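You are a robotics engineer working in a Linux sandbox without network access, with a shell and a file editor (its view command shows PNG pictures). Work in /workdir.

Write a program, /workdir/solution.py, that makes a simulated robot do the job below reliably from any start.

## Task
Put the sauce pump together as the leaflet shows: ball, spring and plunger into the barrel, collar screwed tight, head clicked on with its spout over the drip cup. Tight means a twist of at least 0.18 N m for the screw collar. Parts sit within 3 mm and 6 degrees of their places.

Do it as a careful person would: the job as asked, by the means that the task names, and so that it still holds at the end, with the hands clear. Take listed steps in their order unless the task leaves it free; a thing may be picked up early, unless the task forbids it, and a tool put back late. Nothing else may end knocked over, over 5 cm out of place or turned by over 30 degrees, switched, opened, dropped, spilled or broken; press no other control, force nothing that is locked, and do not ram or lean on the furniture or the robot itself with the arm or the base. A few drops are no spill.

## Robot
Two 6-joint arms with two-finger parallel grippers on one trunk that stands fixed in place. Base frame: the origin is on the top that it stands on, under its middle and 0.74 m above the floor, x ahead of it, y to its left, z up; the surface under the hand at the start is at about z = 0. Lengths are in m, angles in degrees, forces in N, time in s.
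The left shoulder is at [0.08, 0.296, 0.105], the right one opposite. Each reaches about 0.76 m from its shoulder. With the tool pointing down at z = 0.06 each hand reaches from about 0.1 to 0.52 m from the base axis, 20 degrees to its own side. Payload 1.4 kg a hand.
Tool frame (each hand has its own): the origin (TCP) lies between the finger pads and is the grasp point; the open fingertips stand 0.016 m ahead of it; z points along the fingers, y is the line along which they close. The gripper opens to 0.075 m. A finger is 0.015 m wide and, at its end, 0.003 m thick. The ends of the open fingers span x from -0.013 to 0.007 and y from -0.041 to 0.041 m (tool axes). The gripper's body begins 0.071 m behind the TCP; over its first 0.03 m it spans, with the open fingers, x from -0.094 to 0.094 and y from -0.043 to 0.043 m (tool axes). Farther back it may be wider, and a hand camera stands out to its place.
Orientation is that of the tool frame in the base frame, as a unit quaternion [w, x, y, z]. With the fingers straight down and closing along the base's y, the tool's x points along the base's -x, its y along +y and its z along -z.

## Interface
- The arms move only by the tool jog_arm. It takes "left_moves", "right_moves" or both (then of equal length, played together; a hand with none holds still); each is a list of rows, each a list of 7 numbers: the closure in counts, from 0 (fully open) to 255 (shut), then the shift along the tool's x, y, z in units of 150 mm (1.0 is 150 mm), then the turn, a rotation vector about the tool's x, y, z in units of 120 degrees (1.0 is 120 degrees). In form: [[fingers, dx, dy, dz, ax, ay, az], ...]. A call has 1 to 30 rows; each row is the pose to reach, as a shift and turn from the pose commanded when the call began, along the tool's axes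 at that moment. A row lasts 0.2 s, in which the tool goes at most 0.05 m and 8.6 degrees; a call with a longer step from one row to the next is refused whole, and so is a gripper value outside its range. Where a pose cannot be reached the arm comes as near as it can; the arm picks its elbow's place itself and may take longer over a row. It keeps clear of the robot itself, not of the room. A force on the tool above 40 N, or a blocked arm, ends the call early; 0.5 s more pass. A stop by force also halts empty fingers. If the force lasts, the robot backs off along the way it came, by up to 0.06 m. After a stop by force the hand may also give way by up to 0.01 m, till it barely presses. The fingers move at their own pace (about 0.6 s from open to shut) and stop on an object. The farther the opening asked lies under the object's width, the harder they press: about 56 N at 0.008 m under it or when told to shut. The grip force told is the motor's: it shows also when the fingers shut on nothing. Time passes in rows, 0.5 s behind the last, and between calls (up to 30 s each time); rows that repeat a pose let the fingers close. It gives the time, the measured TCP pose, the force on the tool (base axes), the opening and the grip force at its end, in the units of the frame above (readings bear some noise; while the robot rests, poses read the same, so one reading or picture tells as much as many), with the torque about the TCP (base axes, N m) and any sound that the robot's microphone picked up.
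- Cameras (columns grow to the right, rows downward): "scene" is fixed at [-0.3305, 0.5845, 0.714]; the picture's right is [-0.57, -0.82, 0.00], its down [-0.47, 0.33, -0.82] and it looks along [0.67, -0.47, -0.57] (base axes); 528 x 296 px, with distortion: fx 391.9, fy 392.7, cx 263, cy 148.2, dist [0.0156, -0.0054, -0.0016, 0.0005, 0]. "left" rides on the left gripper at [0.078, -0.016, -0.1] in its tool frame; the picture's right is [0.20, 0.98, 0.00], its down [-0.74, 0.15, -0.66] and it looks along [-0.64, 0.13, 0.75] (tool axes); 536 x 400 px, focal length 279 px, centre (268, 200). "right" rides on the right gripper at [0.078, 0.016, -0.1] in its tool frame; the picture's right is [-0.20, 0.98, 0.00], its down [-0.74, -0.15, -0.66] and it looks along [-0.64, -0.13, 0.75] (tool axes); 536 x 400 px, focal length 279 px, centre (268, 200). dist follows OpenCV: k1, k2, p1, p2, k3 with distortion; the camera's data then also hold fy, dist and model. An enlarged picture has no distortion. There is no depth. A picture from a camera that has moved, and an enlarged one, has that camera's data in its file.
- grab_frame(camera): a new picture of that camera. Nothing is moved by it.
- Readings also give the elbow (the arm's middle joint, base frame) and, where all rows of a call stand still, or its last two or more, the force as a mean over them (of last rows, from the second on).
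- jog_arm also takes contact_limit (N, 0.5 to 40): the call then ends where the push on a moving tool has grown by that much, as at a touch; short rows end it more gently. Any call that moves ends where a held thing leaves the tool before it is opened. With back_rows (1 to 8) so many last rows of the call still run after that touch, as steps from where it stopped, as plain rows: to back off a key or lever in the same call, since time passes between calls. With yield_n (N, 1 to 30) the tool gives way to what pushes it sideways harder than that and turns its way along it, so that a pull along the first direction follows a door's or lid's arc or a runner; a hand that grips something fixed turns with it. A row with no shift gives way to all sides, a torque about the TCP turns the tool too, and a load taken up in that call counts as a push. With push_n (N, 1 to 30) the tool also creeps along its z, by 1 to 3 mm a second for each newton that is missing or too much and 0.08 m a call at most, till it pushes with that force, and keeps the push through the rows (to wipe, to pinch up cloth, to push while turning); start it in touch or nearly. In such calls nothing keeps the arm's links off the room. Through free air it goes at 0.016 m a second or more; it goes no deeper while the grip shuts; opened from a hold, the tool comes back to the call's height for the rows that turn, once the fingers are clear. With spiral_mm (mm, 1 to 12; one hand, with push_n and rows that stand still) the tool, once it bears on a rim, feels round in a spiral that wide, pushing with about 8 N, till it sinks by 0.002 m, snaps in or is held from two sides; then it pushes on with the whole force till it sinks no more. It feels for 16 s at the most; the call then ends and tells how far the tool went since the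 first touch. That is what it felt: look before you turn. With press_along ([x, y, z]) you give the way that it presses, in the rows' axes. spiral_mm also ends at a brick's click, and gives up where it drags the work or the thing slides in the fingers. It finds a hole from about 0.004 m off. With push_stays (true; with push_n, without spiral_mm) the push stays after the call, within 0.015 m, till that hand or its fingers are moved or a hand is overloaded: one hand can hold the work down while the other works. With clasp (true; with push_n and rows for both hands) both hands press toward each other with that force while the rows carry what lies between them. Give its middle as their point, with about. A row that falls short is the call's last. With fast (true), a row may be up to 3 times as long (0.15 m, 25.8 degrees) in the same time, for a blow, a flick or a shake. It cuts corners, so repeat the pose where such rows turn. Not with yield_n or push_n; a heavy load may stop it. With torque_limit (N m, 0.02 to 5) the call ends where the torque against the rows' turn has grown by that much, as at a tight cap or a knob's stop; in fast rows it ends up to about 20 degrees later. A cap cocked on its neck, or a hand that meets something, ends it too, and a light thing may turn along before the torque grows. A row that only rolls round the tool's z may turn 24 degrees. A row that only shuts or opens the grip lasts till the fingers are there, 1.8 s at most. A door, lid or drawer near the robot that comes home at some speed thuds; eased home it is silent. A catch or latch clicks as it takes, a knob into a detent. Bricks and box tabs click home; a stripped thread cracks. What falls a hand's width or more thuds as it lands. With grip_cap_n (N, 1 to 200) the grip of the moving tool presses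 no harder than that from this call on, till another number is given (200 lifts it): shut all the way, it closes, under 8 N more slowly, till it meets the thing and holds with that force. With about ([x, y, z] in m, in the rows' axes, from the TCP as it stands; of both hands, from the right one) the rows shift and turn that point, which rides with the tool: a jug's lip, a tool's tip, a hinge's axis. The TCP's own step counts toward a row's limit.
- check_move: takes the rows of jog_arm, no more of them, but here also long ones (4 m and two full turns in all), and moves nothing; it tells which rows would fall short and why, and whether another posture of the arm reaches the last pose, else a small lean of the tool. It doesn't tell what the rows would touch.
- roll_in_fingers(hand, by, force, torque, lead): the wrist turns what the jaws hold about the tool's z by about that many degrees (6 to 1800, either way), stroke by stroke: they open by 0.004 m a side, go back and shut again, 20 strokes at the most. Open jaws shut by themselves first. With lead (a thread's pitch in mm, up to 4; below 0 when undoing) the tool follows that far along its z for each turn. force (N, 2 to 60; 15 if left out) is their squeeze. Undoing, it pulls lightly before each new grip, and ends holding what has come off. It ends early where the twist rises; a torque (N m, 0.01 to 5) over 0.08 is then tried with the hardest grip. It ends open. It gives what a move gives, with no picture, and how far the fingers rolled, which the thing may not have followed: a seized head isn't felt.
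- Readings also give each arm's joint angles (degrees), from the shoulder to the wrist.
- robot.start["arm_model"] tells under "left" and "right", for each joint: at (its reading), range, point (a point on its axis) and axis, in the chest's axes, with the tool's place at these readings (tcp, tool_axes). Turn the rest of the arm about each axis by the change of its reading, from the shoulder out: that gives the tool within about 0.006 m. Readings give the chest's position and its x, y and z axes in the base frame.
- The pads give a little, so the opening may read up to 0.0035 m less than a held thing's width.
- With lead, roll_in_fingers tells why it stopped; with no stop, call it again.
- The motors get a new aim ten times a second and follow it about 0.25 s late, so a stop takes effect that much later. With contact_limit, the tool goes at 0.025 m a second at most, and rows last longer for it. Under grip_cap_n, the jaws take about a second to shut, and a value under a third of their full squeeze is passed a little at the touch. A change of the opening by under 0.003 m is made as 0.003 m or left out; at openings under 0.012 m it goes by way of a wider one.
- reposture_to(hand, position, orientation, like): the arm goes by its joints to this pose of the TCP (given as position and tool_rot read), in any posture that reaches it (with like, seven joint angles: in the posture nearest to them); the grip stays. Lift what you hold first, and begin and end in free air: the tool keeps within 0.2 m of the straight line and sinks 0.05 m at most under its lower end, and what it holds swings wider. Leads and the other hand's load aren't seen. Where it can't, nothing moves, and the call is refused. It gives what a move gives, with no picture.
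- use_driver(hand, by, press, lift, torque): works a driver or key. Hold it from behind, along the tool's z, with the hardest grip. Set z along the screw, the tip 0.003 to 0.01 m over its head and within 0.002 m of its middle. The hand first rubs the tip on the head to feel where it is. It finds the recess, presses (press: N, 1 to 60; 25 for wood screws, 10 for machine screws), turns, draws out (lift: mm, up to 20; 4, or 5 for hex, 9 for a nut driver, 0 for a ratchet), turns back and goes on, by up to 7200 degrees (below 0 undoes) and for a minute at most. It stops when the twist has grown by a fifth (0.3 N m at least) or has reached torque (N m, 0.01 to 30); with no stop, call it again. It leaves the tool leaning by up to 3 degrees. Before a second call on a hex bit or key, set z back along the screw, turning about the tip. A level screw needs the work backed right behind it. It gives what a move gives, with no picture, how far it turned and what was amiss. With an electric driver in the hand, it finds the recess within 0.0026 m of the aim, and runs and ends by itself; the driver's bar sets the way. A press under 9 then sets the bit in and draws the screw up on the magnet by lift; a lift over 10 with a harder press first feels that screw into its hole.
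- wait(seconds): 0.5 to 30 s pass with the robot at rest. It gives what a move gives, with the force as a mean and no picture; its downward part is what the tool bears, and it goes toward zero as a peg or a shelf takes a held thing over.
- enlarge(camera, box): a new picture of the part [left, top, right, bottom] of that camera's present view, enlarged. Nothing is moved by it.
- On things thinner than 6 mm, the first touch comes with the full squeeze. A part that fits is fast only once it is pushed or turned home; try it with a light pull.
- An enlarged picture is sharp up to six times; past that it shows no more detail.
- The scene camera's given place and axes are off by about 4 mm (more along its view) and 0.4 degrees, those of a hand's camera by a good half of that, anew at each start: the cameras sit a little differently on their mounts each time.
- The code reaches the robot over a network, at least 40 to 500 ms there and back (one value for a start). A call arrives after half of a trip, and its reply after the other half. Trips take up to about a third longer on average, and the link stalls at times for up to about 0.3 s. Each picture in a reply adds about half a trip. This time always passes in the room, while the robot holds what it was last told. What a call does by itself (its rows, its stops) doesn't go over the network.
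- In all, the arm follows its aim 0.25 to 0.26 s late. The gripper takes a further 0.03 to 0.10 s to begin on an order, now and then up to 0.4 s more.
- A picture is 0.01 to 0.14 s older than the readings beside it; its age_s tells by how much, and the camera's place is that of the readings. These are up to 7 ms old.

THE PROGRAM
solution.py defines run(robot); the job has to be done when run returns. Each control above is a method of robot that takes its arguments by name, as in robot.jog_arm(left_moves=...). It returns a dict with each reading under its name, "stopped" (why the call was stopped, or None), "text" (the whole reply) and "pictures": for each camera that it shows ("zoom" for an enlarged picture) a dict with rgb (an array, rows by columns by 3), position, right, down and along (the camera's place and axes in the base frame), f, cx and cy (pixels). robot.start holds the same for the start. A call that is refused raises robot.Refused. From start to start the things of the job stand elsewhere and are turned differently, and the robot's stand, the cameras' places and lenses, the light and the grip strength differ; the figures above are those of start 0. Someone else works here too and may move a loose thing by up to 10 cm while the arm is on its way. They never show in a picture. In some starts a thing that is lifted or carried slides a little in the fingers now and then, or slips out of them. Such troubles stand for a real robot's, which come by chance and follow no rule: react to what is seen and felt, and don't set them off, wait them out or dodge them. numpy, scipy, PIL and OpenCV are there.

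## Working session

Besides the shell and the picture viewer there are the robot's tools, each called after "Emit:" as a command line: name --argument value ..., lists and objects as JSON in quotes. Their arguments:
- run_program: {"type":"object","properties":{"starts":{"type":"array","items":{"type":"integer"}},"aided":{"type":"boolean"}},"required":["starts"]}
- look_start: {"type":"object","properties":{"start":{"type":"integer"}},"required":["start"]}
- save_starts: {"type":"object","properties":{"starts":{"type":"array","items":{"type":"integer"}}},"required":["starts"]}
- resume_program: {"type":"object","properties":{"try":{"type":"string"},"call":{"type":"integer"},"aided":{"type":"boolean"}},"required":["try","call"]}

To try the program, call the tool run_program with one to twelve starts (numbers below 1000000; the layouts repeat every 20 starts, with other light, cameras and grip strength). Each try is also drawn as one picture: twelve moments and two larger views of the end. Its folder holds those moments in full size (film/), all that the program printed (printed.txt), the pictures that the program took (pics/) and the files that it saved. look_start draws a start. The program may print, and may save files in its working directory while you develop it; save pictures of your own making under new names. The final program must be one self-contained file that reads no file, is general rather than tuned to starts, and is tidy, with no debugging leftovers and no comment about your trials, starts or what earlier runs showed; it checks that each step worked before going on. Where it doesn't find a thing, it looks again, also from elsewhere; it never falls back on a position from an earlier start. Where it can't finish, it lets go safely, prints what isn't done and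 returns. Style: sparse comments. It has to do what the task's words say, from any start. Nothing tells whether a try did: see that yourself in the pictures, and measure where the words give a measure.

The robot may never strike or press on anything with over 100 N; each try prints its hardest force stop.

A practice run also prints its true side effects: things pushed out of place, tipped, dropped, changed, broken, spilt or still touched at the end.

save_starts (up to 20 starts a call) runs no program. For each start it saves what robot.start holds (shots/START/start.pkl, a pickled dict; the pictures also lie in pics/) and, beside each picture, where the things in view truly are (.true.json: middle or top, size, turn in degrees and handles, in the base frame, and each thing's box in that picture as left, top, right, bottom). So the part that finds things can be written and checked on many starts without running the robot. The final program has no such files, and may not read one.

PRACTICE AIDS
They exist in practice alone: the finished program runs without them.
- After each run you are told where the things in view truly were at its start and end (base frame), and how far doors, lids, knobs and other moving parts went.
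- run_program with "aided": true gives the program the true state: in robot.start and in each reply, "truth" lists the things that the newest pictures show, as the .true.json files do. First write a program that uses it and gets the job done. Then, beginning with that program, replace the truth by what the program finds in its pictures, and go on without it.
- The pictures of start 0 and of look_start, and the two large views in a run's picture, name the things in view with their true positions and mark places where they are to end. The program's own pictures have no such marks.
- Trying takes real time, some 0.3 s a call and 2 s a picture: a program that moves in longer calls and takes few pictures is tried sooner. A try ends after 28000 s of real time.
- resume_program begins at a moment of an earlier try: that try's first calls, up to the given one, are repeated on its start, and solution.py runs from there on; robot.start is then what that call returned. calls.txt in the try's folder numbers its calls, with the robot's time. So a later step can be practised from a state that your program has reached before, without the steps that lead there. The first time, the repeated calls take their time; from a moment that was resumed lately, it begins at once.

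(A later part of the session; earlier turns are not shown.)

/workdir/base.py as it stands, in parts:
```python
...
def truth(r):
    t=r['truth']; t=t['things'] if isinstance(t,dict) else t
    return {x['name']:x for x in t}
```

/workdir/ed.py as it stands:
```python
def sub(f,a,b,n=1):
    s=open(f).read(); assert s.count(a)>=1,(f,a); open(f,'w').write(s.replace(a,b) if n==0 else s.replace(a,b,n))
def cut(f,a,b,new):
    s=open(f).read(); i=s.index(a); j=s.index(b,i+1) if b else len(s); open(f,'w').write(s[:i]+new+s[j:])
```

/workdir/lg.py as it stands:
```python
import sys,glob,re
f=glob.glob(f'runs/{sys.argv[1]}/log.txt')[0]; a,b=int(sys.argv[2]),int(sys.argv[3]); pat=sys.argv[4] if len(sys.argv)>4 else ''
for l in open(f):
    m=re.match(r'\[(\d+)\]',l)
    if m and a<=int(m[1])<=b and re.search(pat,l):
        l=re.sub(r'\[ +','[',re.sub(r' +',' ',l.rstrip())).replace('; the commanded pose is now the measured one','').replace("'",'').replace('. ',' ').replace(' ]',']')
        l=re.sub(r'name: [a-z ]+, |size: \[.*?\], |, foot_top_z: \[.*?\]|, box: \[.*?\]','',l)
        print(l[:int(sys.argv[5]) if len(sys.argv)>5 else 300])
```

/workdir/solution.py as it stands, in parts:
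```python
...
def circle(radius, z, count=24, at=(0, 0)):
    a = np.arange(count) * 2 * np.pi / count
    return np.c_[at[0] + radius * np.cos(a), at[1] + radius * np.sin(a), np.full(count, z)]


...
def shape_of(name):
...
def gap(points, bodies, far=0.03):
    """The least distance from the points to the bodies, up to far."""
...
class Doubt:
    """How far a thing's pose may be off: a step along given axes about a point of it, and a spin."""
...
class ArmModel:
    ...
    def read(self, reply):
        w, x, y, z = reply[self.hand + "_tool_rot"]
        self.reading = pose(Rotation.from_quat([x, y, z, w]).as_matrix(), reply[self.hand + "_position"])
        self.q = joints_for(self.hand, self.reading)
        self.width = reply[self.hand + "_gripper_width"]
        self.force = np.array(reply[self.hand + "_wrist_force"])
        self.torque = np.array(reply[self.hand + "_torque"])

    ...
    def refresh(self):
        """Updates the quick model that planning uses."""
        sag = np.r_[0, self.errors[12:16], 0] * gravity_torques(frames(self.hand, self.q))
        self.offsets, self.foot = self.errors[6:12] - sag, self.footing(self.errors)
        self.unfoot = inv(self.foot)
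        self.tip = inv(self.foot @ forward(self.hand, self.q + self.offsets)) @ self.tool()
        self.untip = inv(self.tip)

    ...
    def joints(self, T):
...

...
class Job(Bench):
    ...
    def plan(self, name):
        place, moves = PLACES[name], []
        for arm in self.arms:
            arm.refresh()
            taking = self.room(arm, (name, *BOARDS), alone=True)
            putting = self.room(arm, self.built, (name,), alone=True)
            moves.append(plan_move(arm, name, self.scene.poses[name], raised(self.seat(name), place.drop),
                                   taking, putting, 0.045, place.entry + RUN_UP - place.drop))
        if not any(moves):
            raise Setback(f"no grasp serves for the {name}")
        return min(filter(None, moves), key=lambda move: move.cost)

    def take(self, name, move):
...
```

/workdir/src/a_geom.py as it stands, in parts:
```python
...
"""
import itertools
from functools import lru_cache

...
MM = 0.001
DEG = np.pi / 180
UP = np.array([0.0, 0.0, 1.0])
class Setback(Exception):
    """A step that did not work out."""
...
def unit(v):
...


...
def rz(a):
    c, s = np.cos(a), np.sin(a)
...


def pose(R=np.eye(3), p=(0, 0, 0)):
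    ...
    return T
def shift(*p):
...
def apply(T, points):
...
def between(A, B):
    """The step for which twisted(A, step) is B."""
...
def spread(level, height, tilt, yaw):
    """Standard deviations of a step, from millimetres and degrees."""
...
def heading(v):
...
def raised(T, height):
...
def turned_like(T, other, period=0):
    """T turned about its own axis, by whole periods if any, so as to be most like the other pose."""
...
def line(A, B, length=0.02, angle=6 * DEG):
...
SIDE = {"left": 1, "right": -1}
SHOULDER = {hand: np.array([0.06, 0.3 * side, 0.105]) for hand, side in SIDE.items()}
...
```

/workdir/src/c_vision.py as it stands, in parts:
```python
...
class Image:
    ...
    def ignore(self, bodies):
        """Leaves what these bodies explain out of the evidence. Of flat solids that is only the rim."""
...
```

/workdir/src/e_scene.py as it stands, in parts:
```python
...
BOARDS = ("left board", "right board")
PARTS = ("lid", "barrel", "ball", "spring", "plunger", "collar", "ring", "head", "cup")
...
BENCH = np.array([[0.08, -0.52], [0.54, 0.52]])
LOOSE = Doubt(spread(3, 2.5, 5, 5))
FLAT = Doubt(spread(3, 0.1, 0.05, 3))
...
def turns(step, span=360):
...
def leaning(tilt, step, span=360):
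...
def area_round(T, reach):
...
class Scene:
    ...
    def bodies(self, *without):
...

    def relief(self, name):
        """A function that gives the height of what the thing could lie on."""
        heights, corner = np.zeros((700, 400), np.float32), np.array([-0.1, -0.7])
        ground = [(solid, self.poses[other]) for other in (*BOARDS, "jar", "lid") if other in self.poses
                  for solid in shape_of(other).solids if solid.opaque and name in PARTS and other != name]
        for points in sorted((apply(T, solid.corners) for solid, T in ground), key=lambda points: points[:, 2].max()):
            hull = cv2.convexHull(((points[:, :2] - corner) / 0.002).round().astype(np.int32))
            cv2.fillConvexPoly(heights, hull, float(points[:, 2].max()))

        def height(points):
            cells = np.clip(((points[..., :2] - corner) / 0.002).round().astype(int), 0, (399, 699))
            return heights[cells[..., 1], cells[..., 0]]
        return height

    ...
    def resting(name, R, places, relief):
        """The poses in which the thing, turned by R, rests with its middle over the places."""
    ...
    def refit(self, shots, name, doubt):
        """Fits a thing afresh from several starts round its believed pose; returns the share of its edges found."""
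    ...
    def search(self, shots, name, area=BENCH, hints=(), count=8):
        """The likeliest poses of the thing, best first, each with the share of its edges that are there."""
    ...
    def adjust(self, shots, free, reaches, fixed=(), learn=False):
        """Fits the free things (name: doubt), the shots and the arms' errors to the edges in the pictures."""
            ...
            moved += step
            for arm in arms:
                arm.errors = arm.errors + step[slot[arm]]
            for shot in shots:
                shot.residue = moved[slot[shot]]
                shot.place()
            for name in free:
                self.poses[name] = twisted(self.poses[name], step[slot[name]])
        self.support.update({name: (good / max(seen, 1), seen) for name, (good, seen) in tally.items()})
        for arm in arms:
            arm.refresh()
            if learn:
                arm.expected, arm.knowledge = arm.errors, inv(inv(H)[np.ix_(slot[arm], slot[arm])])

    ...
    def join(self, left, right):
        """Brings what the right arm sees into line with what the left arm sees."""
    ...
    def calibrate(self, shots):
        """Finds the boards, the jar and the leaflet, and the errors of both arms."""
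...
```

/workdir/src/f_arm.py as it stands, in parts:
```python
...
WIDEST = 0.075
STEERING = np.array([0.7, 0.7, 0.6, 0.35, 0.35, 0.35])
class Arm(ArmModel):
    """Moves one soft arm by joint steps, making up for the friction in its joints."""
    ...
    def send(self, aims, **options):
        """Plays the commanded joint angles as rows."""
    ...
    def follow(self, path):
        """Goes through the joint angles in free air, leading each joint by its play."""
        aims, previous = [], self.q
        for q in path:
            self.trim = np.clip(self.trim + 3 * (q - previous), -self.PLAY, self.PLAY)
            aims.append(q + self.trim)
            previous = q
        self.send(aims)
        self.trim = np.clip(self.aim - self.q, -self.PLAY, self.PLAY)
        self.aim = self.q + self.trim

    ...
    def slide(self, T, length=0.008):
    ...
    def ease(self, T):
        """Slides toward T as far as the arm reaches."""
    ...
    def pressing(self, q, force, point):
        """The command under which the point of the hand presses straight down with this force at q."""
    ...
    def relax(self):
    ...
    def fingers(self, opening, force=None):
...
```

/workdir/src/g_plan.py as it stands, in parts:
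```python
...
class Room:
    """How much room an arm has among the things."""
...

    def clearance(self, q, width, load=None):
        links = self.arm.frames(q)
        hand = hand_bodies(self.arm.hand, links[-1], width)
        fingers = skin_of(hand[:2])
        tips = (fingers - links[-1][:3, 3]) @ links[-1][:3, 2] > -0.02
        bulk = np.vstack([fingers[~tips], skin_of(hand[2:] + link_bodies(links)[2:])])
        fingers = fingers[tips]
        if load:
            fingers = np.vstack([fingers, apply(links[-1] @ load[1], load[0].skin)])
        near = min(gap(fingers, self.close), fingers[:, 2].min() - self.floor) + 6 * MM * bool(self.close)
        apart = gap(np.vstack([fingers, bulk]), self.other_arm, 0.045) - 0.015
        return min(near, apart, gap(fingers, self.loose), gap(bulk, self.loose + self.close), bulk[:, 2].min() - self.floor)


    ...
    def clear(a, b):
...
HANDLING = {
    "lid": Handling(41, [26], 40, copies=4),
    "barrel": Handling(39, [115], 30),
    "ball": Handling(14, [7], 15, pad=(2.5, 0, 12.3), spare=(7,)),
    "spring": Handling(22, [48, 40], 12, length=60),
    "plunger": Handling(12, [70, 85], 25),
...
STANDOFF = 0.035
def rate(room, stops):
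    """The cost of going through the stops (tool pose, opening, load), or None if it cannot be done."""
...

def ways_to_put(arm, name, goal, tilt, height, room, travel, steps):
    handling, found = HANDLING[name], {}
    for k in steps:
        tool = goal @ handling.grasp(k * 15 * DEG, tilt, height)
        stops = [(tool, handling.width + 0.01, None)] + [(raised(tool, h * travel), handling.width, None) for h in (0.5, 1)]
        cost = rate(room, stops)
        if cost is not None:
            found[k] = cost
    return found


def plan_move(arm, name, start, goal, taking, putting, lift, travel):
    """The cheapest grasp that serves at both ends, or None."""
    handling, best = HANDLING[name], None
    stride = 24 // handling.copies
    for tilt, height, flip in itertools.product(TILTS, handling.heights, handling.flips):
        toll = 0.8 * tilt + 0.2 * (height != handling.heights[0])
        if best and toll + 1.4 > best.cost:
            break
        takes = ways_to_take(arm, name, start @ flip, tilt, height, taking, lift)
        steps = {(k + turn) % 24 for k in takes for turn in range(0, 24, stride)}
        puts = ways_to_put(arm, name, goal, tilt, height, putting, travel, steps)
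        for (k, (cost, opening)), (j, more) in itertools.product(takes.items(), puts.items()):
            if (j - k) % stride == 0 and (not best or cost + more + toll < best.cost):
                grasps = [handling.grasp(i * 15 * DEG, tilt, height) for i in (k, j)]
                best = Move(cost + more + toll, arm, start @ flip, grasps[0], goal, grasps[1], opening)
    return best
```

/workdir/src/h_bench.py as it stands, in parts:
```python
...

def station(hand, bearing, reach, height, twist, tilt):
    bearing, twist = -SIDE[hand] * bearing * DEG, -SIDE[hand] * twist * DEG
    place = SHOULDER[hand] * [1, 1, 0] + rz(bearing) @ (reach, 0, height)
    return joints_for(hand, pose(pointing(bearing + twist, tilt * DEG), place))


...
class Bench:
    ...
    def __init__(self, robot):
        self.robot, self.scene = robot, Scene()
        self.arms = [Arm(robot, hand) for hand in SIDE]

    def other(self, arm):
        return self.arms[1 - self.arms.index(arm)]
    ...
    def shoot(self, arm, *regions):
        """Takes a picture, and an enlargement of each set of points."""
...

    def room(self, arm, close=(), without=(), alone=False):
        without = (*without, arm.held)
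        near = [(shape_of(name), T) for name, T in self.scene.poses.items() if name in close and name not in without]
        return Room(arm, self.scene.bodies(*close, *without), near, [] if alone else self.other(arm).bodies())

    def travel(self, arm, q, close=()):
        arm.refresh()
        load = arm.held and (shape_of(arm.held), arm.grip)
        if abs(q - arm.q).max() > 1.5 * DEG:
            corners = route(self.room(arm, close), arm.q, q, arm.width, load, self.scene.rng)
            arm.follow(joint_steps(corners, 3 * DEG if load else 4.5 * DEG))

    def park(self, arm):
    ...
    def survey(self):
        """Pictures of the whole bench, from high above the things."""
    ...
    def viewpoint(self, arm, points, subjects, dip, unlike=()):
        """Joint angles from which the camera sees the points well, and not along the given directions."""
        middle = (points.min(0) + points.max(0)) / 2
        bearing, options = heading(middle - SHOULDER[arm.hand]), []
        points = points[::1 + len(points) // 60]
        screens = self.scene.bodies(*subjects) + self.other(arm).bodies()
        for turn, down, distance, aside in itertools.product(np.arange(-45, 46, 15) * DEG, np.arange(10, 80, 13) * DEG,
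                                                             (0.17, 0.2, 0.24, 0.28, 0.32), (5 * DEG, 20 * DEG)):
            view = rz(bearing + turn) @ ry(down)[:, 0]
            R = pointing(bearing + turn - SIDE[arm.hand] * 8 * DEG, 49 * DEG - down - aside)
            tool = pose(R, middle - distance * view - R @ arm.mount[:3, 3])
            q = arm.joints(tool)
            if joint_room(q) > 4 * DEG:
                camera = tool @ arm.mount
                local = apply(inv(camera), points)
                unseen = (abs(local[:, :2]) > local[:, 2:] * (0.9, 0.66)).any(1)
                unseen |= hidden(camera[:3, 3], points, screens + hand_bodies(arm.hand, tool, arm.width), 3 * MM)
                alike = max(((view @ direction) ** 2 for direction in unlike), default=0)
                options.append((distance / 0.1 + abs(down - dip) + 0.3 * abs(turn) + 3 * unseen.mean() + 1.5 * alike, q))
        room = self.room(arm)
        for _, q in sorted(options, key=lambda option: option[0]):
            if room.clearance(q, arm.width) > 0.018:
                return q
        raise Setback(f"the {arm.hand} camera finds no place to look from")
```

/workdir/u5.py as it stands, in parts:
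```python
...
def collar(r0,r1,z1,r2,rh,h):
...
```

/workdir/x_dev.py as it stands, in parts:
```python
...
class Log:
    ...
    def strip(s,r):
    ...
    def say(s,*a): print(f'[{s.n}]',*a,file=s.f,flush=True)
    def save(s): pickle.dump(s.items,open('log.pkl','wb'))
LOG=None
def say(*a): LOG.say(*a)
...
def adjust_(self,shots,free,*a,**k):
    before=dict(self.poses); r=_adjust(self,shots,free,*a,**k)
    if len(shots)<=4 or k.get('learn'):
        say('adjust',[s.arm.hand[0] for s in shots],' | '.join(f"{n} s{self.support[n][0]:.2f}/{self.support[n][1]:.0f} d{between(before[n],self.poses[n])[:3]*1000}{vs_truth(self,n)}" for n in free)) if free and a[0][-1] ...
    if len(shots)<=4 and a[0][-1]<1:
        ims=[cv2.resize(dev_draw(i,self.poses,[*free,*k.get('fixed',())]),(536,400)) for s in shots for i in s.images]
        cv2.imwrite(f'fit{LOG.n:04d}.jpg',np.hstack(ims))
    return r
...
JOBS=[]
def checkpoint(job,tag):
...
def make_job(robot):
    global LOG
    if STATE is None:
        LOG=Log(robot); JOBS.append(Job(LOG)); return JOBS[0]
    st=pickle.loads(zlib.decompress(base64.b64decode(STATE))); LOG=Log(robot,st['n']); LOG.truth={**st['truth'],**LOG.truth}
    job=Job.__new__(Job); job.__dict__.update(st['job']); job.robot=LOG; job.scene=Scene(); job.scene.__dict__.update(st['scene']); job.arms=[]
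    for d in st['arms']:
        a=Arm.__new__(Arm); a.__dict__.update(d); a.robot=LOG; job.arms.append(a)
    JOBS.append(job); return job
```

```bash
cd /workdir; python3 - <<'E'
from ed import *
f='src/h_bench.py'
sub(f,'''        self.arms = [Arm(robot, hand) for hand in SIDE]
''','''        self.arms = [Arm(robot, hand) for hand in SIDE]
        self.built, self.lost = ["jar"], {}
''')
cut(f,'    def room(','    def travel','''    def room(self, arm, close=(), without=(), alone=False):
        without = (*without, arm.held)
        near = [(shape_of(name), T) for name, T in self.scene.poses.items() if name in close and name not in without]
        floor = 0 if close else max((TALLEST.get(name, 0.04) for name in self.lost), default=0)
        return Room(arm, self.scene.bodies(*close, *without), near, [] if alone else self.other(arm).bodies(), floor)

''')
sub(f,'''def station''','''TALLEST = {"barrel": 0.125, "plunger": 0.125, "spring": 0.07, "jar": 0.125}
SEEN, SURE = 0.5, 0.6


def station''')
s=open(f).read().rstrip()+'''

    def look(self, points, subjects=(), dip=50 * DEG):
        """Shots of the points from two sides."""
        middle, shots, views = points.mean(0), [], []
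        near, far = sorted(self.arms, key=lambda arm: norm(SHOULDER[arm.hand] - middle))
        for arm in (near, far, near):
            if len(shots) < 2 and (arm is near or norm(SHOULDER[arm.hand] - middle) < 0.48):
                self.park(self.other(arm))
                q = self.viewpoint(arm, points, subjects, dip, views)
                if q is not None:
                    self.travel(arm, q)
                    shots.append(self.shoot(arm, points))
                    views.append(unit(middle - shots[-1].camera[:3, 3]))
        if shots:
            self.scene.adjust(shots, {}, (4, 3, 2, 1.5, 1), fixed=[name for name in (*BOARDS, "jar") if name in self.scene.poses])
        return shots

    def lose(self, name):
        self.lost[name] = self.scene.poses.pop(name, self.lost.get(name))

    def confirm(self, name, T, shots, hints=()):
        """Looks closely at a likely place of a lost thing; tells whether it is there."""
        scene, doubt = self.scene, LOOSE if name in PARTS else FLAT
        close = self.look(apply(T, shape_of(name).skin), self.built)
        if close:
            middle = pose(p=apply(T, shape_of(name).middle))
            scene.poses[name] = scene.search(close, name, area_round(middle, 0.035), [T, *hints], 4)[0][0]
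            scene.refit(close, name, Doubt(spread(1.5, 1, 2, 2), 30 if name == "spring" else 0.01))
            scene.adjust(close, {name: doubt}, (1.5, 1, 0.7, 0.5))
            if scene.share(name) > SURE:
                del self.lost[name]
                return True
            del scene.poses[name]
        shots += close
        return False

    def locate(self, name, shots, area, hints=(), tries=3):
        """Finds a lost thing in the shots; tells whether it did."""
        refuted = []
        for T, _ in self.scene.search(shots, name, area, hints, 12):
            middle = apply(T, shape_of(name).middle)
            if len(refuted) < tries and all(norm(middle - other) > 0.025 for other in refuted):
                if self.confirm(name, T, shots, hints):
                    return True
                refuted.append(middle)
        return False

    def find(self, name, hints=()):
        """Looks for a lost thing, first round the place where it was and then all over the bench."""
        shots = []
        for area in (area_round(self.lost[name], 0.14), BENCH, BENCH):
            counts = np.ceil((area[1] - area[0]) / 0.29).astype(int)
            for cell in itertools.product(*map(range, counts)):
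                spot = area[0] + (area[1] - area[0]) * (np.add(cell, 0.5) + self.scene.rng.uniform(-0.15, 0.15, 2)) / counts
                shots += self.look(np.vstack([circle(0.12, 0.02, at=spot), circle(0.06, 0.02, at=spot)]), dip=62 * DEG)
            if shots and self.locate(name, shots, area, hints):
                return
        raise Setback(f"the {name} is nowhere to be seen")

    def take_stock(self):
        """Surveys the bench, calibrates the arms and finds the parts."""
        scene, shots = self.scene, self.survey()
        scene.calibrate(shots)
        areas = {name: np.clip(BENCH, (0, -0.03), 1) if name in ("lid", "barrel", "plunger") else np.clip(BENCH, -1, (1, 0.15))
                 for name in PARTS}
        for name in ("lid", "plunger", "collar", "head", "ring", "cup"):
            scene.poses[name] = scene.search(shots, name, areas[name], count=5)[0][0]
        scene.adjust(shots, {name: LOOSE if name in PARTS else FLAT for name in scene.poses if name != "leaflet"},
                     (2, 1.5, 1, 1), learn=True)
        scene.adjust(shots, {"leaflet": FLAT}, (4, 3, 2))
        for name in PARTS:
            if name not in scene.poses or scene.share(name) < SEEN:
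                self.lost[name] = scene.poses.pop(name, pose(p=(*areas[name].mean(0), 0)))
        for name in sorted(self.lost, key=lambda name: -TALLEST.get(name, 0)):
            for shot in shots:
                shot.images[0].ignore(scene.bodies(*["leaflet"] * (name == "barrel")))
            self.locate(name, shots, areas[name], tries=5)


'''
open(f,'w').write(s)
sub(f,'''        for _, q in sorted(options, key=lambda option: option[0]):
            if room.clearance(q, arm.width) > 0.018:
                return q
        raise Setback(f"the {arm.hand} camera finds no place to look from")
''','''        options.sort(key=lambda option: option[0])
        return next((q for _, q in options if room.clearance(q, arm.width) > 0.018), None)
''')
sub('src/e_scene.py','''    def relief(''','''    def share(self, name):
        """The share of the thing's edges that its last fit found."""
        good, seen = self.support[name]
        return good / (seen + 5)

    def relief(''')
sub('src/e_scene.py','self.support.update({name: (good / max(seen, 1), seen) for name, (good, seen) in tally.items()})','self.support.update(tally)')
sub('x_dev.py','s{self.support[n][0]:.2f}','s{self.share(n):.2f}')
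E
cat > src/i_job.py <<'E'
# ---------------------------------------------------------------- handling the parts

class Place:
    """Where a part goes: into a mouth of its host, by some depth.

    The other heights count from the seat: where the part enters, where it can no longer fall beside,
    and where the hand stops. A part that goes over the stem has the height of its hole.
    """

    def __init__(self, host, mouth, depth, entry, caught, stop, play=0.6, hole=0):
        self.host, self.mouth = host, np.array(mouth) * MM
        self.depth, self.entry, self.caught, self.stop, self.play, self.hole = (
            np.array([depth, entry, caught, stop, play, hole]) * MM)


PLACES = {
    "lid": Place("jar", (0, 0, 108), 8, entry=8, caught=3.5, stop=-7),
    "barrel": Place("lid", (0, 0, 34), 105, entry=105, caught=80, stop=-3, play=1),
    "ball": Place("barrel", (0, 0, 119), 113, entry=117, caught=125, stop=117, play=1.5),
    "spring": Place("barrel", (0, 0, 119), 107, entry=107, caught=92, stop=74, play=1),
    "plunger": Place("barrel", (0, 0, 119), 47, entry=47, caught=22, stop=-2, play=1),
    "collar": Place("barrel", (0, 0, 119), 29, entry=62, caught=13.5, stop=3, hole=33),
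    "ring": Place("collar", (0, 0, 36), 0, entry=59, caught=40, stop=6, hole=3),
    "head": Place("plunger", (0, 0, 113), 13, entry=13, caught=8.5, stop=0, hole=3),
    "cup": Place("jar", (0, -101.3, 11.7), 8, entry=8, caught=4, stop=-7),
}
PLACES["collar"].entry = 95 * MM
HIDDEN = ("ball", "spring")
RUN_UP = 0.022
SETTLED = Doubt(spread(0.8, 0.3, 0.15, 0.5))
CREEPING = np.array([0.3, 0.3, 0, 0.1, 0.1, 0.1])


class Hands(Bench):
    """Takes parts and puts them in their places."""

    def seat(self, name):
        """The pose in which the part belongs."""
        place = PLACES[name]
        mouth = apply(self.scene.poses[place.host], place.mouth)
        return pose(rz(heading(self.scene.poses["jar"][:3, 0])), mouth - place.depth * UP)

    def offset(self, name):
        """How far the part is beside and above its seat, and how far it is tilted and turned."""
        T, seat = self.scene.poses[name], self.seat(name)
        T = max((T @ flip for flip in HANDLING[name].flips), key=lambda T: T[2, 2])
        if name == "ball":
            T = pose(p=apply(T, shape_of(name).middle) - shape_of(name).middle)
        step = between(turned_like(seat, T, HANDLING[name].period), T)
        return norm(step[:2]), step[2], norm(step[3:5]), abs(step[5])

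    def plan(self, name, start, goal, lift, travel):
        """The best move of either arm, or None."""
        moves = []
        for arm in self.arms:
            arm.refresh()
            near = (*BOARDS, *self.built)
            moves.append(plan_move(arm, name, start, goal, self.room(arm, near, (name,), True), lift, travel))
        return min(filter(None, moves), key=lambda move: move.cost, default=None)

    def stages(self, name, near):
        """Resting poses for the part on free spots of the bench, the nearest first."""
        shape, relief, found = shape_of(name), self.scene.relief(name), []
        lying = {"barrel": 88, "plunger": 93, "spring": 90}
        attitudes = leaning(lying[name], 45) if name in lying else turns(45, 360 if name == "head" else 45)
        places = np.array(list(itertools.product(np.arange(0.18, 0.45, 0.035), np.arange(-0.4, 0.41, 0.035))))
        others = self.scene.bodies(name, *BOARDS)
        for R in attitudes:
            poses = self.scene.resting(name, R, places[np.argsort(norm(places - near[:2, 3], axis=1))], relief)
            free = (T for T in poses if np.ptp(relief(apply(T, shape.skin * 1.2))) == 0
                    and gap(apply(T, shape.skin), others, 0.04) >= 0.035)
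            found += list(itertools.islice(free, 0, 25, 6))
        return sorted(found, key=lambda T: norm(T[:2, 3] - near[:2, 3]))

    def grasp(self, name, move):
        arm, scene, handling = move.arm, self.scene, HANDLING[name]
        scene.poses[name] = move.start
        self.park(self.other(arm))
        if arm.width > move.opening + 3 * MM:
            arm.fingers(move.opening)
        self.travel(arm, arm.joints(raised(move.start @ move.take, STANDOFF)), (name, *BOARDS, *self.built))
        if arm.width < move.opening - 3 * MM:
            arm.fingers(move.opening)
        shot, fixed = self.shoot(arm, self.points(name)), (*BOARDS, "jar")
        scene.adjust([shot], {}, (4, 3, 2, 1.5, 1), fixed)
        doubt = Doubt(spread(2.5, 0.7, 2, 3), 30 if name == "spring" else 0.01)
        scene.refit([shot], name, doubt)
        scene.adjust([shot], {name: doubt}, (1, 0.7, 0.5), fixed)
        if scene.share(name) < SURE:
            self.lose(name)
            raise Setback(f"the {name} is not where it was")
        tool = turned_like(scene.poses[name], move.start, handling.period) @ move.take
        for height in (STANDOFF - 5 * MM, 18 * MM):
            arm.slide(raised(tool, height))
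        for height in np.array([12, 7, 3, 0]) * MM:
            arm.step(raised(tool, height), handling.pad)
        arm.held, arm.grip = name, inv(arm.tool()) @ scene.poses[name]
        arm.fingers(0, handling.squeeze)
        self.feel(arm)

    def feel(self, arm):
        if abs(arm.width - HANDLING[arm.held].width) > 4.5 * MM:
            raise Setback(f"the fingers do not hold the {arm.held}")

    def let_go(self, arm):
        self.scene.poses[arm.held] = arm.tool() @ arm.grip
        arm.relax()
        arm.fingers(max(arm.width, HANDLING[arm.held].width) + min(HANDLING[arm.held].spare))
        arm.held = None
        arm.ease(raised(arm.tool() @ shift(0, 0, -0.025), 0.018))

    def set_down(self, arm, stages):
        """Lays the held part down at the first stage that the hand can reach."""
        name, handling = arm.held, HANDLING[arm.held]
        near = (*BOARDS, *self.built)
        room = self.room(arm, near)
        for stage, R in itertools.product(stages, turns(360 // handling.copies)):
            tool = stage @ pose(R) @ inv(arm.grip)
            if rate(room, [(raised(tool, height), handling.width + 0.012, None) for height in (0, STANDOFF)]):
                self.travel(arm, arm.joints(raised(tool, STANDOFF)), near)
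                arm.slide(raised(tool, 15 * MM))
                for height in np.array([10, 6, 3, 0, -3]) * MM:
                    arm.step(raised(tool, height), handling.pad, CREEPING)
                return self.let_go(arm)
        raise Setback(f"there is no place to lay the {name} down")

    def fit_pump(self, shots, reaches, **others):
        pump = {name: FLAT if name == "jar" else SETTLED for name in self.built if name not in HIDDEN}
        if "plunger" in pump:
            pump["plunger"] = Doubt(spread(0.5, 1, 2, 0.1), pivot=(0, 0, 0.015))
        self.scene.adjust(shots, {**pump, **others}, reaches, BOARDS)
        good, seen = sum(self.scene.support[name] for name in pump)
        if good < SEEN * seen:
            self.lose("jar")
            raise Setback("the pump is not where it was")

    def sight(self, arm, name, slips):
        """Measures the held part against the pump with both cameras; slips tell how far it may have slid, in mm."""
        scene = self.scene
        self.feel(arm)
        scene.poses[name] = arm.tool() @ arm.grip
        upper = [self.points(name, low=0.06)] if name in ("barrel", "plunger") else []
        shots = [self.shoot(arm, self.joint_region(name), *upper), self.shoot(self.other(arm), self.joint_region(name))]
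        self.fit_pump(shots, (3, 2, 1.5, 1))
        for slip in slips:
            tool = arm.tool()
            scene.poses[name] = tool @ arm.grip
            doubt = Doubt(np.r_[np.array([slip, 0.3 + slip / 5, slip]) * MM, np.array([0.4, 1, 0.4]) * slip * DEG],
                          15 * slip if name == "spring" else 0.01, tool[:3, :3], apply(inv(arm.grip), HANDLING[name].pad))
            scene.refit(shots, name, doubt)
            self.fit_pump(shots, (1, 0.7, 0.5), **{name: doubt})
            if scene.share(name) > SURE:
                break
        if scene.share(name) < SEEN:
            raise Setback(f"the {name} has shifted in the fingers")
        arm.grip = inv(arm.tool()) @ scene.poses[name]

    def joint_region(self, name):
        """Points round the part's lower end and what lies beneath it."""
        low = self.points(name, high=0.03)
        return np.vstack([low, low - 0.025 * UP])

    def bring(self, name, move):
        """Carries the part over its place and has the other hand's camera watch."""
        arm, watcher = move.arm, self.other(move.arm)
        move.attitude = self.upright(name, move)
        self.travel(arm, arm.joints(self.tool_at(name, move, PLACES[name].entry + RUN_UP)), (*BOARDS, *self.built))
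        self.scene.poses[name] = arm.tool() @ arm.grip
        own_view = unit(self.scene.poses[name][:3, 3] - (arm.tool() @ arm.mount)[:3, 3])
        self.travel(watcher, self.viewpoint(watcher, self.joint_region(name), (name, *self.built), 22 * DEG, [own_view]))
        self.sight(arm, name, (2.5, 6, 10))

    def upright(self, name, move):
        """The tool's orientation in which the part stands as it should."""
        grip = move.arm.grip
        return (turned_like(self.seat(name), move.goal @ move.put @ grip, HANDLING[name].period) @ inv(grip))[:3, :3]

    def lead(self, name, move, height):
        """The point of the held part that has to keep to the way in, and where it belongs at that height."""
        place, seat = PLACES[name], self.seat(name)[:3, 3]
        along = place.hole or max(0, place.entry - height)
        if place.hole:
            stem = self.scene.poses["plunger"]
            top = apply(stem, (0, 0, 0.105))
            share = np.clip((seat[2] + height + along - top[2] + 0.045) / 0.03, 0, 1) if name == "collar" else 1
            level = min(seat[2] + height + along, top[2])
            seat[:2] += share * (top + stem[:3, 2] * (level - top[2]) - seat)[:2]
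        return apply(move.arm.grip, (0, 0, along)), seat + (height + along) * UP

    def tool_at(self, name, move, height):
        point, goal = self.lead(name, move, height)
        return pose(move.attitude, goal - move.attitude @ point)

    def step(self, name, move, height, gains=STEERING):
        return move.arm.step(self.tool_at(name, move, height), self.lead(name, move, height)[0], gains)

    def line_up(self, name, move, level):
        """Brings the part just above that height. The joints only steer finely while they keep moving one way."""
        arm = move.arm
        for _ in range(3):
            move.attitude = self.upright(name, move)
            for height in (RUN_UP, 15 * MM):
                arm.slide(self.tool_at(name, move, level + height), 0.005)
            for height in np.array([12, 9.5, 7]) * MM:
                self.step(name, move, level + height)
            self.sight(arm, name, (1, 4))
            if norm(between(pose(move.attitude), pose(self.upright(name, move)))) < 1.5 * DEG:
                for height in np.array([5, 3, 1.5, 0.5]) * MM:
                    if norm(self.step(name, move, level + height)[:2]) < PLACES[name].play and height < 4 * MM:
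                        return

    def lower(self, name, move, level):
        """Goes straight down from that height until something is in the way; returns the height reached."""
        height, stop = level + 1 * MM, PLACES[name].stop
        while True:
            height = max(stop, height - (2.5 * MM if height > level - 8 * MM else 5 * MM))
            miss = self.step(name, move, height, CREEPING)
            if miss[2] < -8 * MM or height == stop:
                return height - miss[2]

    def insert(self, name, move):
        level = PLACES[name].entry
        for _ in range(4):
            self.line_up(name, move, level)
            level = self.lower(name, move, level)
            if level < PLACES[name].caught:
                return
            move.arm.relax()
        raise Setback(f"the {name} does not go in")


E
cat > src/j_run.py <<'E'
# ---------------------------------------------------------------- the job

PITCH = 3.2 * MM
TIGHT = 0.4
ATTEMPTS = 7


class Job(Hands):
    def __init__(self, robot):
        super().__init__(robot)
        self.tight = False

    def carry(self, name):
        """Takes the part to its place, or else to a stage from where it can be."""
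        place, start = PLACES[name], self.scene.poses[name]
        beside, above, _, _ = self.offset(name)
        lift = max(0.045, (place.entry + 0.01 - above) * (beside < 0.02))
        stop = max(place.stop, 0)
        goal, travel = raised(self.seat(name), stop), place.entry + RUN_UP - stop
        move, stage = self.plan(name, start, goal, lift, travel), None
        for stage in [] if move else self.stages(name, start):
            move = self.plan(name, stage, goal, 0.045, travel) and self.plan(name, start, stage, lift, STANDOFF)
            if move:
                break
        if not move:
            self.lose(name)
            raise Setback(f"no grasp serves for the {name}")
        self.grasp(name, move)
        arm = move.arm
        arm.slide(raised(arm.tool(), lift), 0.004)
        self.feel(arm)
        if stage is not None:
            return self.set_down(arm, [stage, *self.stages(name, stage)])
        self.bring(name, move)
        self.insert(name, move)
        if name == "head":
            self.press(move)
        self.let_go(arm)
        self.check(name, max(place.caught - 3 * MM, 0) * (name == "collar"))

    def check(self, name, height=0):
        """Looks whether the part is at that height over its seat; it counts as lost if it is not seen there."""
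        scene = self.scene
        released = scene.poses[name]
        scene.poses[name] = expected = turned_like(raised(self.seat(name), height), released)
        if name == "head":
            scene.poses[name] = expected = self.seat(name)
        points = self.points(name, low={"barrel": 0.1, "plunger": 0.06}.get(name, -1))
        doubt = Doubt(spread(1.2, 2.5, 2, 3), 90 if name == "spring" else 0.01)
        for fresh in (name in HIDDEN, True):
            shots = self.look(points, self.built[1:] + [name], 25 * DEG) if fresh else [self.shoot(arm, points) for arm in self.arms]
            scene.poses[name] = expected
            self.fit_pump(shots, (3, 2, 1.5, 1))
            scene.refit(shots, name, doubt)
            self.fit_pump(shots, (1, 0.7, 0.5), **{name: doubt})
            if scene.share(name) > (0.4 if name in HIDDEN else SURE):
                return
        scene.poses[name] = released
        self.lose(name)

    def press(self, move):
        """Pushes the held head straight down until it clicks."""
        arm = move.arm
        q, point = arm.joints(self.tool_at("head", move, 0)), apply(arm.grip, (0, 0, 0.01))
        for force in (4, 8, 12, 16, 20, 24, 28, 32, 35):
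            arm.send([arm.pressing(q, force, point)] * 2)
            if "click" in str(arm.reply.get("heard")):
                break
        arm.send([arm.pressing(q, share * force, point) for share in (0.8, 0.6, 0.4, 0.2, 0, 0)])

    def settle_head(self):
        """Turns the head on the stem until its spout is over the cup's seat, and presses it home."""
        move = self.plan("head", self.scene.poses["head"], self.seat("head"), STANDOFF, 0)
        if not move:
            raise Setback("no grasp serves to turn the head")
        self.grasp("head", move)
        arm, T = move.arm, self.scene.poses["head"]
        move.attitude = self.upright("head", move)
        arm.follow([arm.joints(P @ inv(arm.grip)) for P in line(T, self.seat("head"), angle=3 * DEG)])
        self.press(move)
        self.let_go(arm)
        self.check("head")

    def plan_strokes(self):
        """The arm, the tilt and the azimuths that give the longest strokes on the collar."""
        handling, options = HANDLING["collar"], []
        ends = [shift(*T[:3, 3]) for T in (self.scene.poses["collar"], self.seat("collar"))]
        for arm, tilt in itertools.product(self.arms, np.array([32, 26, 38, 20]) * DEG):
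            arm.refresh()
            room = self.room(arm, (*self.built, "collar"), alone=True)

            def serves(azimuth):
                grasp = handling.grasp(azimuth, tilt, handling.heights[0])
                return rate(room, [(T @ grasp, width, None) for T in ends for width in (handling.width, WIDEST)])

            bearing = heading(ends[0][:3, 3] - SHOULDER[arm.hand])
            back, ahead = (list(itertools.takewhile(serves, bearing + way * np.arange(0, 56, 5) * DEG)) for way in (1, -1))
            options.append((arm, tilt, back[::-1] + ahead[1:]))
        best = max(options, key=lambda option: len(option[2]))
        if len(best[2]) < 7:
            raise Setback("there is no room to turn the collar")
        return best

    def screw(self):
        """Turns the collar down stroke by stroke. The light grip slips long before anything could strip."""
        arm, tilt, azimuths = self.plan_strokes()
        handling, seat, height = HANDLING["collar"], self.seat("collar")[:3, 3], self.offset("collar")[1]

        def tool(azimuth):
            return shift(*seat + max(height, 0) * UP) @ handling.grasp(azimuth, tilt, handling.heights[0])

        def swing_to(start, end):
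            arm.follow([arm.joints(tool(a)) for a in np.linspace(start, end, 2 + int(abs(end - start) / (7 * DEG)))])

        def turn(azimuths):
            arm.send([arm.pressing(arm.joints(tool(a)), 4, handling.pad) for a in azimuths])
            return arm.torque[2]

        middle = at = azimuths[len(azimuths) // 2]
        self.park(self.other(arm))
        self.travel(arm, arm.joints(tool(at) @ shift(0, 0, -0.04)), (*self.built, "collar"))
        arm.fingers(WIDEST - 2 * MM)
        arm.slide(tool(at))
        twist, first = 0, 1
        for _ in range(int(5 * 2 * np.pi / (azimuths[1] - azimuths[-1]))):
            swing_to(at, azimuths[first - 1])
            arm.step(tool(azimuths[first]), handling.pad)
            arm.held, arm.grip = "collar", inv(arm.tool()) @ raised(self.seat("collar"), max(height, 0))
            arm.fingers(0, 15)
            self.feel(arm)
            if twist < TIGHT / 2:
                at, twist = azimuths[-1], turn(azimuths[first + 1:])
                height -= PITCH * (azimuths[first] - at) / (2 * np.pi)
            else:
                for at in azimuths[first + 1:]:
                    twist = turn([at])
                    self.tight = twist > TIGHT
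                    if self.tight:
                        break
            arm.relax()
            arm.held = None
            arm.fingers(WIDEST - 2 * MM)
            if self.tight:
                break
        swing_to(at, middle)
        arm.ease(tool(middle) @ shift(0, 0, -0.04))
        self.check("collar")

    def on_pump(self, name):
        """Whether the part has been caught by its place, if not yet made fast."""
        if name not in self.scene.poses:
            return False
        beside, above, tilt, _ = self.offset(name)
        return beside < 5 * MM and above < PLACES[name].caught and tilt < 9 * DEG

    def seated(self, name):
        if name not in self.scene.poses:
            return False
        beside, above, tilt, turn = self.offset(name)
        slack = 2.5 if name in HIDDEN else 1
        return max(beside / (3 * MM), abs(above) / (2.5 * MM), tilt / (4.5 * DEG), turn / (3.5 * DEG)) < slack

    def advance(self, name):
        """Does the next thing that the part needs."""
        if "jar" in self.lost:
            before = self.lost["jar"]
            stack = {part: inv(before) @ self.scene.poses.pop(part) for part in self.built[1:] if part in self.scene.poses}
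            try:
                self.find("jar", [before])
            finally:
                jar = self.scene.poses.get("jar", before)
                self.scene.poses.update({part: jar @ T for part, T in stack.items()})
        elif name in self.lost:
            self.find(name, [self.seat(name), self.lost[name]])
        elif name == "collar" and self.on_pump(name):
            self.tight = False
            self.screw()
        elif name == "head" and self.on_pump(name):
            self.settle_head()
        else:
            self.carry(name)

    def recover(self):
        """Frees the hands after a setback."""
        for arm in self.arms:
            name = arm.held
            if name:
                self.scene.poses[name] = arm.tool() @ arm.grip
                holding = abs(arm.width - HANDLING[name].width) < 4.5 * MM
                if holding and "jar" not in self.lost and self.on_pump(name) and name not in HIDDEN:
                    self.let_go(arm)
                elif holding:
                    arm.ease(raised(arm.tool(), 0.03))
                    self.set_down(arm, self.stages(name, self.scene.poses[name]))
                else:
                    arm.held = None
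                    arm.ease(raised(arm.tool(), 0.04))
                self.lose(name)

    def install(self, name):
        setbacks = 0
        for _ in range(2 * ATTEMPTS):
            try:
                self.recover()
                self.advance(name)
            except (Setback, self.robot.Refused) as trouble:
                print(f"Setback: {trouble}")
                setbacks += 1
                if setbacks == ATTEMPTS:
                    break
            if "jar" not in self.lost and self.seated(name) and (self.tight or name != "collar"):
                if not any(arm.held for arm in self.arms):
                    return self.built.append(name)
        raise Setback(f"the {name} could not be put in its place")

    def withdraw(self):
        """Lets go of everything and takes the hands clear."""
        for action in [self.recover] + [partial(self.park, arm) for arm in self.arms]:
            try:
                action()
            except (Setback, self.robot.Refused) as trouble:
                print(f"Setback: {trouble}")


def run(robot):
    job = Job(robot)
    try:
        job.take_stock()
        for name in PARTS:
            job.install(name)
    except (Setback, robot.Refused) as trouble:
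        print(f"Giving up: {trouble}")
    job.withdraw()
    missing = [name for name in PARTS if name not in job.built]
    print("Not done: " + ", ".join(missing) if missing else "The pump is together.")
E
python3 - <<'E'
from ed import *
sub('src/a_geom.py','import lru_cache','import lru_cache, partial')
sub('src/i_job.py','entry=62, caught=13.5','entry=95, caught=13.5')
sub('src/i_job.py','PLACES["collar"].entry = 95 * MM\n','')
f='src/g_plan.py'
sub(f,'def plan_move(arm, name, start, goal, taking, putting, lift, travel):','def plan_move(arm, name, start, goal, room, lift, travel):')
sub(f,'''    stride = 24 // handling.copies
''','''    stride, taking = 24 // handling.copies, room.beside(shape_of(name), start)
''')
sub(f,'height, putting, travel, steps','height, room, travel, steps')
sub(f,'''    def clearance(''','''    def beside(self, shape, T):
        """The room that is left with one more close body."""
        room = copy.copy(self)
        room.close = self.close + [(shape, T)]
        return room

    def clearance(''')
sub('src/a_geom.py','import itertools\n','import copy\nimport itertools\n')
sub('src/h_bench.py','''        arm.refresh()
        load =''','''        if q is None:
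            raise Setback(f"the {arm.hand} arm cannot reach")
        arm.refresh()
        load =''')
sub('src/f_arm.py','''        aims, previous = [], self.q
''','''        if any(q is None for q in path):
            raise Setback(f"the {self.hand} arm cannot reach")
        aims, previous = [], self.q
''')
E
cat > x2.py <<'E'
UPTO=None
def brief(n):
    t=LOG.truth.get(n); return f"{n}{t['centre']}y{t['yaw']}t{t['tilt']}" if t else ''
def wrap_(cls,fn,after=None):
    old=getattr(cls,fn)
    def new(self,*a,**k):
        tag=fn+' '+(a[0] if a and isinstance(a[0],str) else '')
        say('>',tag)
        try: r=old(self,*a,**k)
        except Setback as e: say('!!',tag,e); raise
        if after: say('<',tag,after(self,r,*a))
        return r
    setattr(cls,fn,new)
def off_(j,n): return (np.array(j.offset(n))*[1000,1000,1/DEG,1/DEG] if n in j.scene.poses and 'jar' in j.scene.poses else 'lost',brief(n))
wrap_(Job,'check',lambda j,r,n,*a:off_(j,n)); wrap_(Job,'lower',lambda j,r,n,*a:('%.1f'%(r*1000),brief(n))); wrap_(Job,'find'); wrap_(Job,'confirm',lambda j,r,n,T,*a:(r,apply(T,shape_of(n).middle)*1000,brief(n)))
wrap_(Job,'set_down'); wrap_(Job,'screw',lambda j,r:j.tight); wrap_(Job,'settle_head'); wrap_(Job,'carry'); wrap_(Job,'line_up')
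wrap_(Job,'grasp',lambda j,r,n,m:(m.arm.hand,'cost %.1f tilt %.0f'%(m.cost,np.degrees(np.arccos(-m.take[2,2])))))
def run(robot):
    job=make_job(robot)
    try:
        if not job.scene.poses: job.take_stock(); checkpoint(job,'survey')
        for name in PARTS:
            if name in job.built: continue
            job.install(name); checkpoint(job,name)
            if name==UPTO: break
    except Setback as e: print('GIVING UP',e); say('!! giving up',e)
    except Exception: print(traceback.format_exc()[-300:]); say(traceback.format_exc())
    try: job.withdraw(); print('built',len(job.built)-1,'cpu %.0f'%time.process_time())
    finally: LOG.save()
E
python3 - <<'E'
from ed import *
sub('x_dev.py',"    JOBS.append(job); return job","    job.__dict__.setdefault('lost',{}); job.__dict__.setdefault('tight',False); JOBS.append(job); return job")
sub('x_dev.py',"[*free,*k.get('fixed',())]","[*free,*k.get('fixed',a[1] if len(a)>1 else ())]")
E
python3 build.py x_dev.py x2.py runs/018_start9/state_0488_ring.pkl; python3 -m pyflakes solution.py 2>/dev/null | head
```

```text
runs/018_start9/state_0488_ring.pkl
2087 lines
```

Emit:
resume_program --try "018_start9" --call 488 --aided true

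```text
start 9: the program ran to its end; ended at 979 s after 128 calls; force stops 0; side effects: none; picture: runs/019_start9/film.png
truly, at the start (base frame, m): sauce pump jar middle [0.269, 0.049, 0.054], turned -91.0 degrees; square pump lid middle [0.189, 0.212, 0.026], turned -162.0 degrees; pump barrel middle [0.365, 0.21, 0.069], turned -161.0 degrees; pump spring middle [0.346, -0.189, 0.039], turned -13.0 degrees; pump plunger middle [0.324, 0.273, 0.078], turned -92.0 degrees; portion ring middle [0.386, -0.126, 0.012], turned 159.0 degrees; drip cup middle [0.175, -0.09, 0.024], turned 76.0 degrees; screw collar middle [0.27, -0.098, 0.027], turned -90.0 degrees; spout head middle [0.266, -0.21, 0.016], turned 148.0 degrees; sauce pump leaflet middle [0.545, 0.353, 0.133], turned -90.0 degrees; left pump board middle [0.263, 0.233, 0.02], turned -92.0 degrees; right pump board middle [0.265, -0.14, 0.016], turned -90.0 degrees; napkin middle [0.349, -0.529, 0.021], its own corners [[0.47, -0.515, 0.001], [0.412, -0.596, 0.001], [0.216, -0.547, 0.001], [0.371, -0.435, 0.015]], 26% lying open
truly, at the end (base frame, m): sauce pump jar middle [0.269, 0.049, 0.054], turned -91.0 degrees; square pump lid middle [0.308, 0.048, 0.117], turned 179.0 degrees; pump barrel middle [0.307, 0.049, 0.088], turned 177.0 degrees; pump spring middle [0.307, 0.049, 0.07], turned 23.0 degrees; portion ring middle [0.307, 0.049, 0.161], turned -139.0 degrees; drip cup middle [0.205, 0.05, 0.021], turned 121.0 degrees; screw collar middle [0.308, 0.048, 0.137], turned -85.0 degrees; spout head middle [0.263, 0.05, 0.213], turned -92.0 degrees; left pump board middle [0.263, 0.233, 0.02], turned -92.0 degrees; right pump board middle [0.265, -0.14, 0.016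], turned -90.0 degrees; napkin middle [0.349, -0.529, 0.021], its own corners [[0.47, -0.515, 0.001], [0.412, -0.596, 0.001], [0.216, -0.547, 0.001], [0.371, -0.435, 0.015]], 26% lying open; sauce pump leaflet middle [0.545, 0.353, 0.133], turned -90.0 degrees
built 9 cpu 22
```

```bash
cd /workdir; python3 lg.py 019_start9 0 940 '[<>!]|adjust|=====|heard|stop|Trace' 170
```

```text
[488] > carry head
[488] > grasp head
[493] adjust [r] head s0.78/426 d[-0.2 0.2 0] err[0.8 -0.7 1.7] tilt 2.6/2
[500] < grasp head (right, cost 3.3 tilt 32)
[508] adjust [r, l] jar s0.68/85 d[-0 -0 0.] err[1.1 0.5 0.4] tilt 0.2/0 | lid s0.81/135 d[-0 -0.2 0] err[2.9 0.9 -0.4] tilt 0.9/0 | barrel s0.30/11 d[-0.3 -0.3 -0] err[1
[508] > line_up head
[517] adjust [r, l] jar s0.69/85 d[0.1 -0.1 0] err[0.9 0.3 0.4] tilt 0.2/0 | lid s0.83/146 d[-0.1 -0.2 0.2] err[2.5 0.1 -0.2] tilt 0.8/0 | barrel s0.35/11 d[-0.1 -0.1 -0]
[521] > lower head
[526] < lower head (8.5, head[0.262, 0.051, 0.222]y-91.0t2)
[531] r 2 at [301.9 43 222.4] F [-0.3 -1.2 16.5] M [0.4 -1.6 -0.3] w 36.0 g 45 {heard: snap}
[539] > check head
[543] adjust [l, r] jar s0.68/85 d[-0 -0 -0.] err[0.7 0.3 0.4] tilt 0.2/0 | lid s0.86/144 d[-0 0 -0.] err[2.5 0.3 -0.2] tilt 0.7/0 | barrel s0.36/11 d[-0.1 0 -0] err[0.9 
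[543] < check head (array([3.5, -0.7, 0.8, 0.1]), head[0.261, 0.05, 0.212]y-91.0t1)
[543] > settle_head
[543] > grasp head
[548] adjust [l] head s0.78/413 d[-0 -0.1 0] err[3.3 -0.6 1] tilt 0.5/1
[555] < grasp head (left, cost 2.4 tilt 32)
[569] > check head
[572] adjust [l, r] jar s0.00/0 d[0 0 0.] err[0.7 0.3 0.4] tilt 0.2/0 | lid s0.93/85 d[-0.1 -0.1 -0] err[2.2 -0.1 -0.3] tilt 0.6/0 | barrel s0.00/0 d[0 0 0.] err[0.9 -0.8
[572] < check head (array([2.2, -0.6, 0.7, 0.5]), head[0.262, 0.051, 0.213]y-92.0t0)
[572] ===== head t=0 cpu=11
[572] > carry cup
[572] > grasp cup
[576] adjust [l] cup s0.79/285 d[0 -0.1 -0] err[0.7 -1.8 -0.4] tilt 1.1/0
[583] < grasp cup (left, cost 3.1 tilt 38)
[590] adjust [l, r] jar s0.75/827 d[-0 -0.1 0] err[0.6 0.4 0.5] tilt 0.2/0 | lid s0.56/25 d[-0 0.2 0.3] err[2.2 0.5 0.6] tilt 0.6/0 | barrel s0.44/15 d[-0 0 -0.] err[0.8 
[590] > line_up cup
[599] adjust [l, r] jar s0.76/707 d[-0 -0.1 -0] err[0.5 -0.6 0.5] tilt 0.2/0 | lid s0.58/7 d[-0 -0 -0.1] err[2.1 0.3 0.4] tilt 0.5/0 | barrel s0.35/19 d[-0.2 -0.1 0] err[
[601] > lower cup
[607] < lower cup (1.0, cup[0.206, 0.05, 0.021]y120.0t1)
[610] > check cup
[614] adjust [l, r] jar s0.77/708 d[-0 -0 -0.1] err[0.7 0.7 0.3] tilt 0.2/0 | lid s0.28/23 d[-0.1 0.1 -0] err[1 0.4 0.5] tilt 0.5/0 | barrel s0.46/21 d[-0 0.1 -0] err[0.5
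[614] < check cup (array([1.7, 1.5, 0.3, 0]), cup[0.205, 0.05, 0.021]y121.0t0)
[614] ===== cup t=0 cpu=21
```

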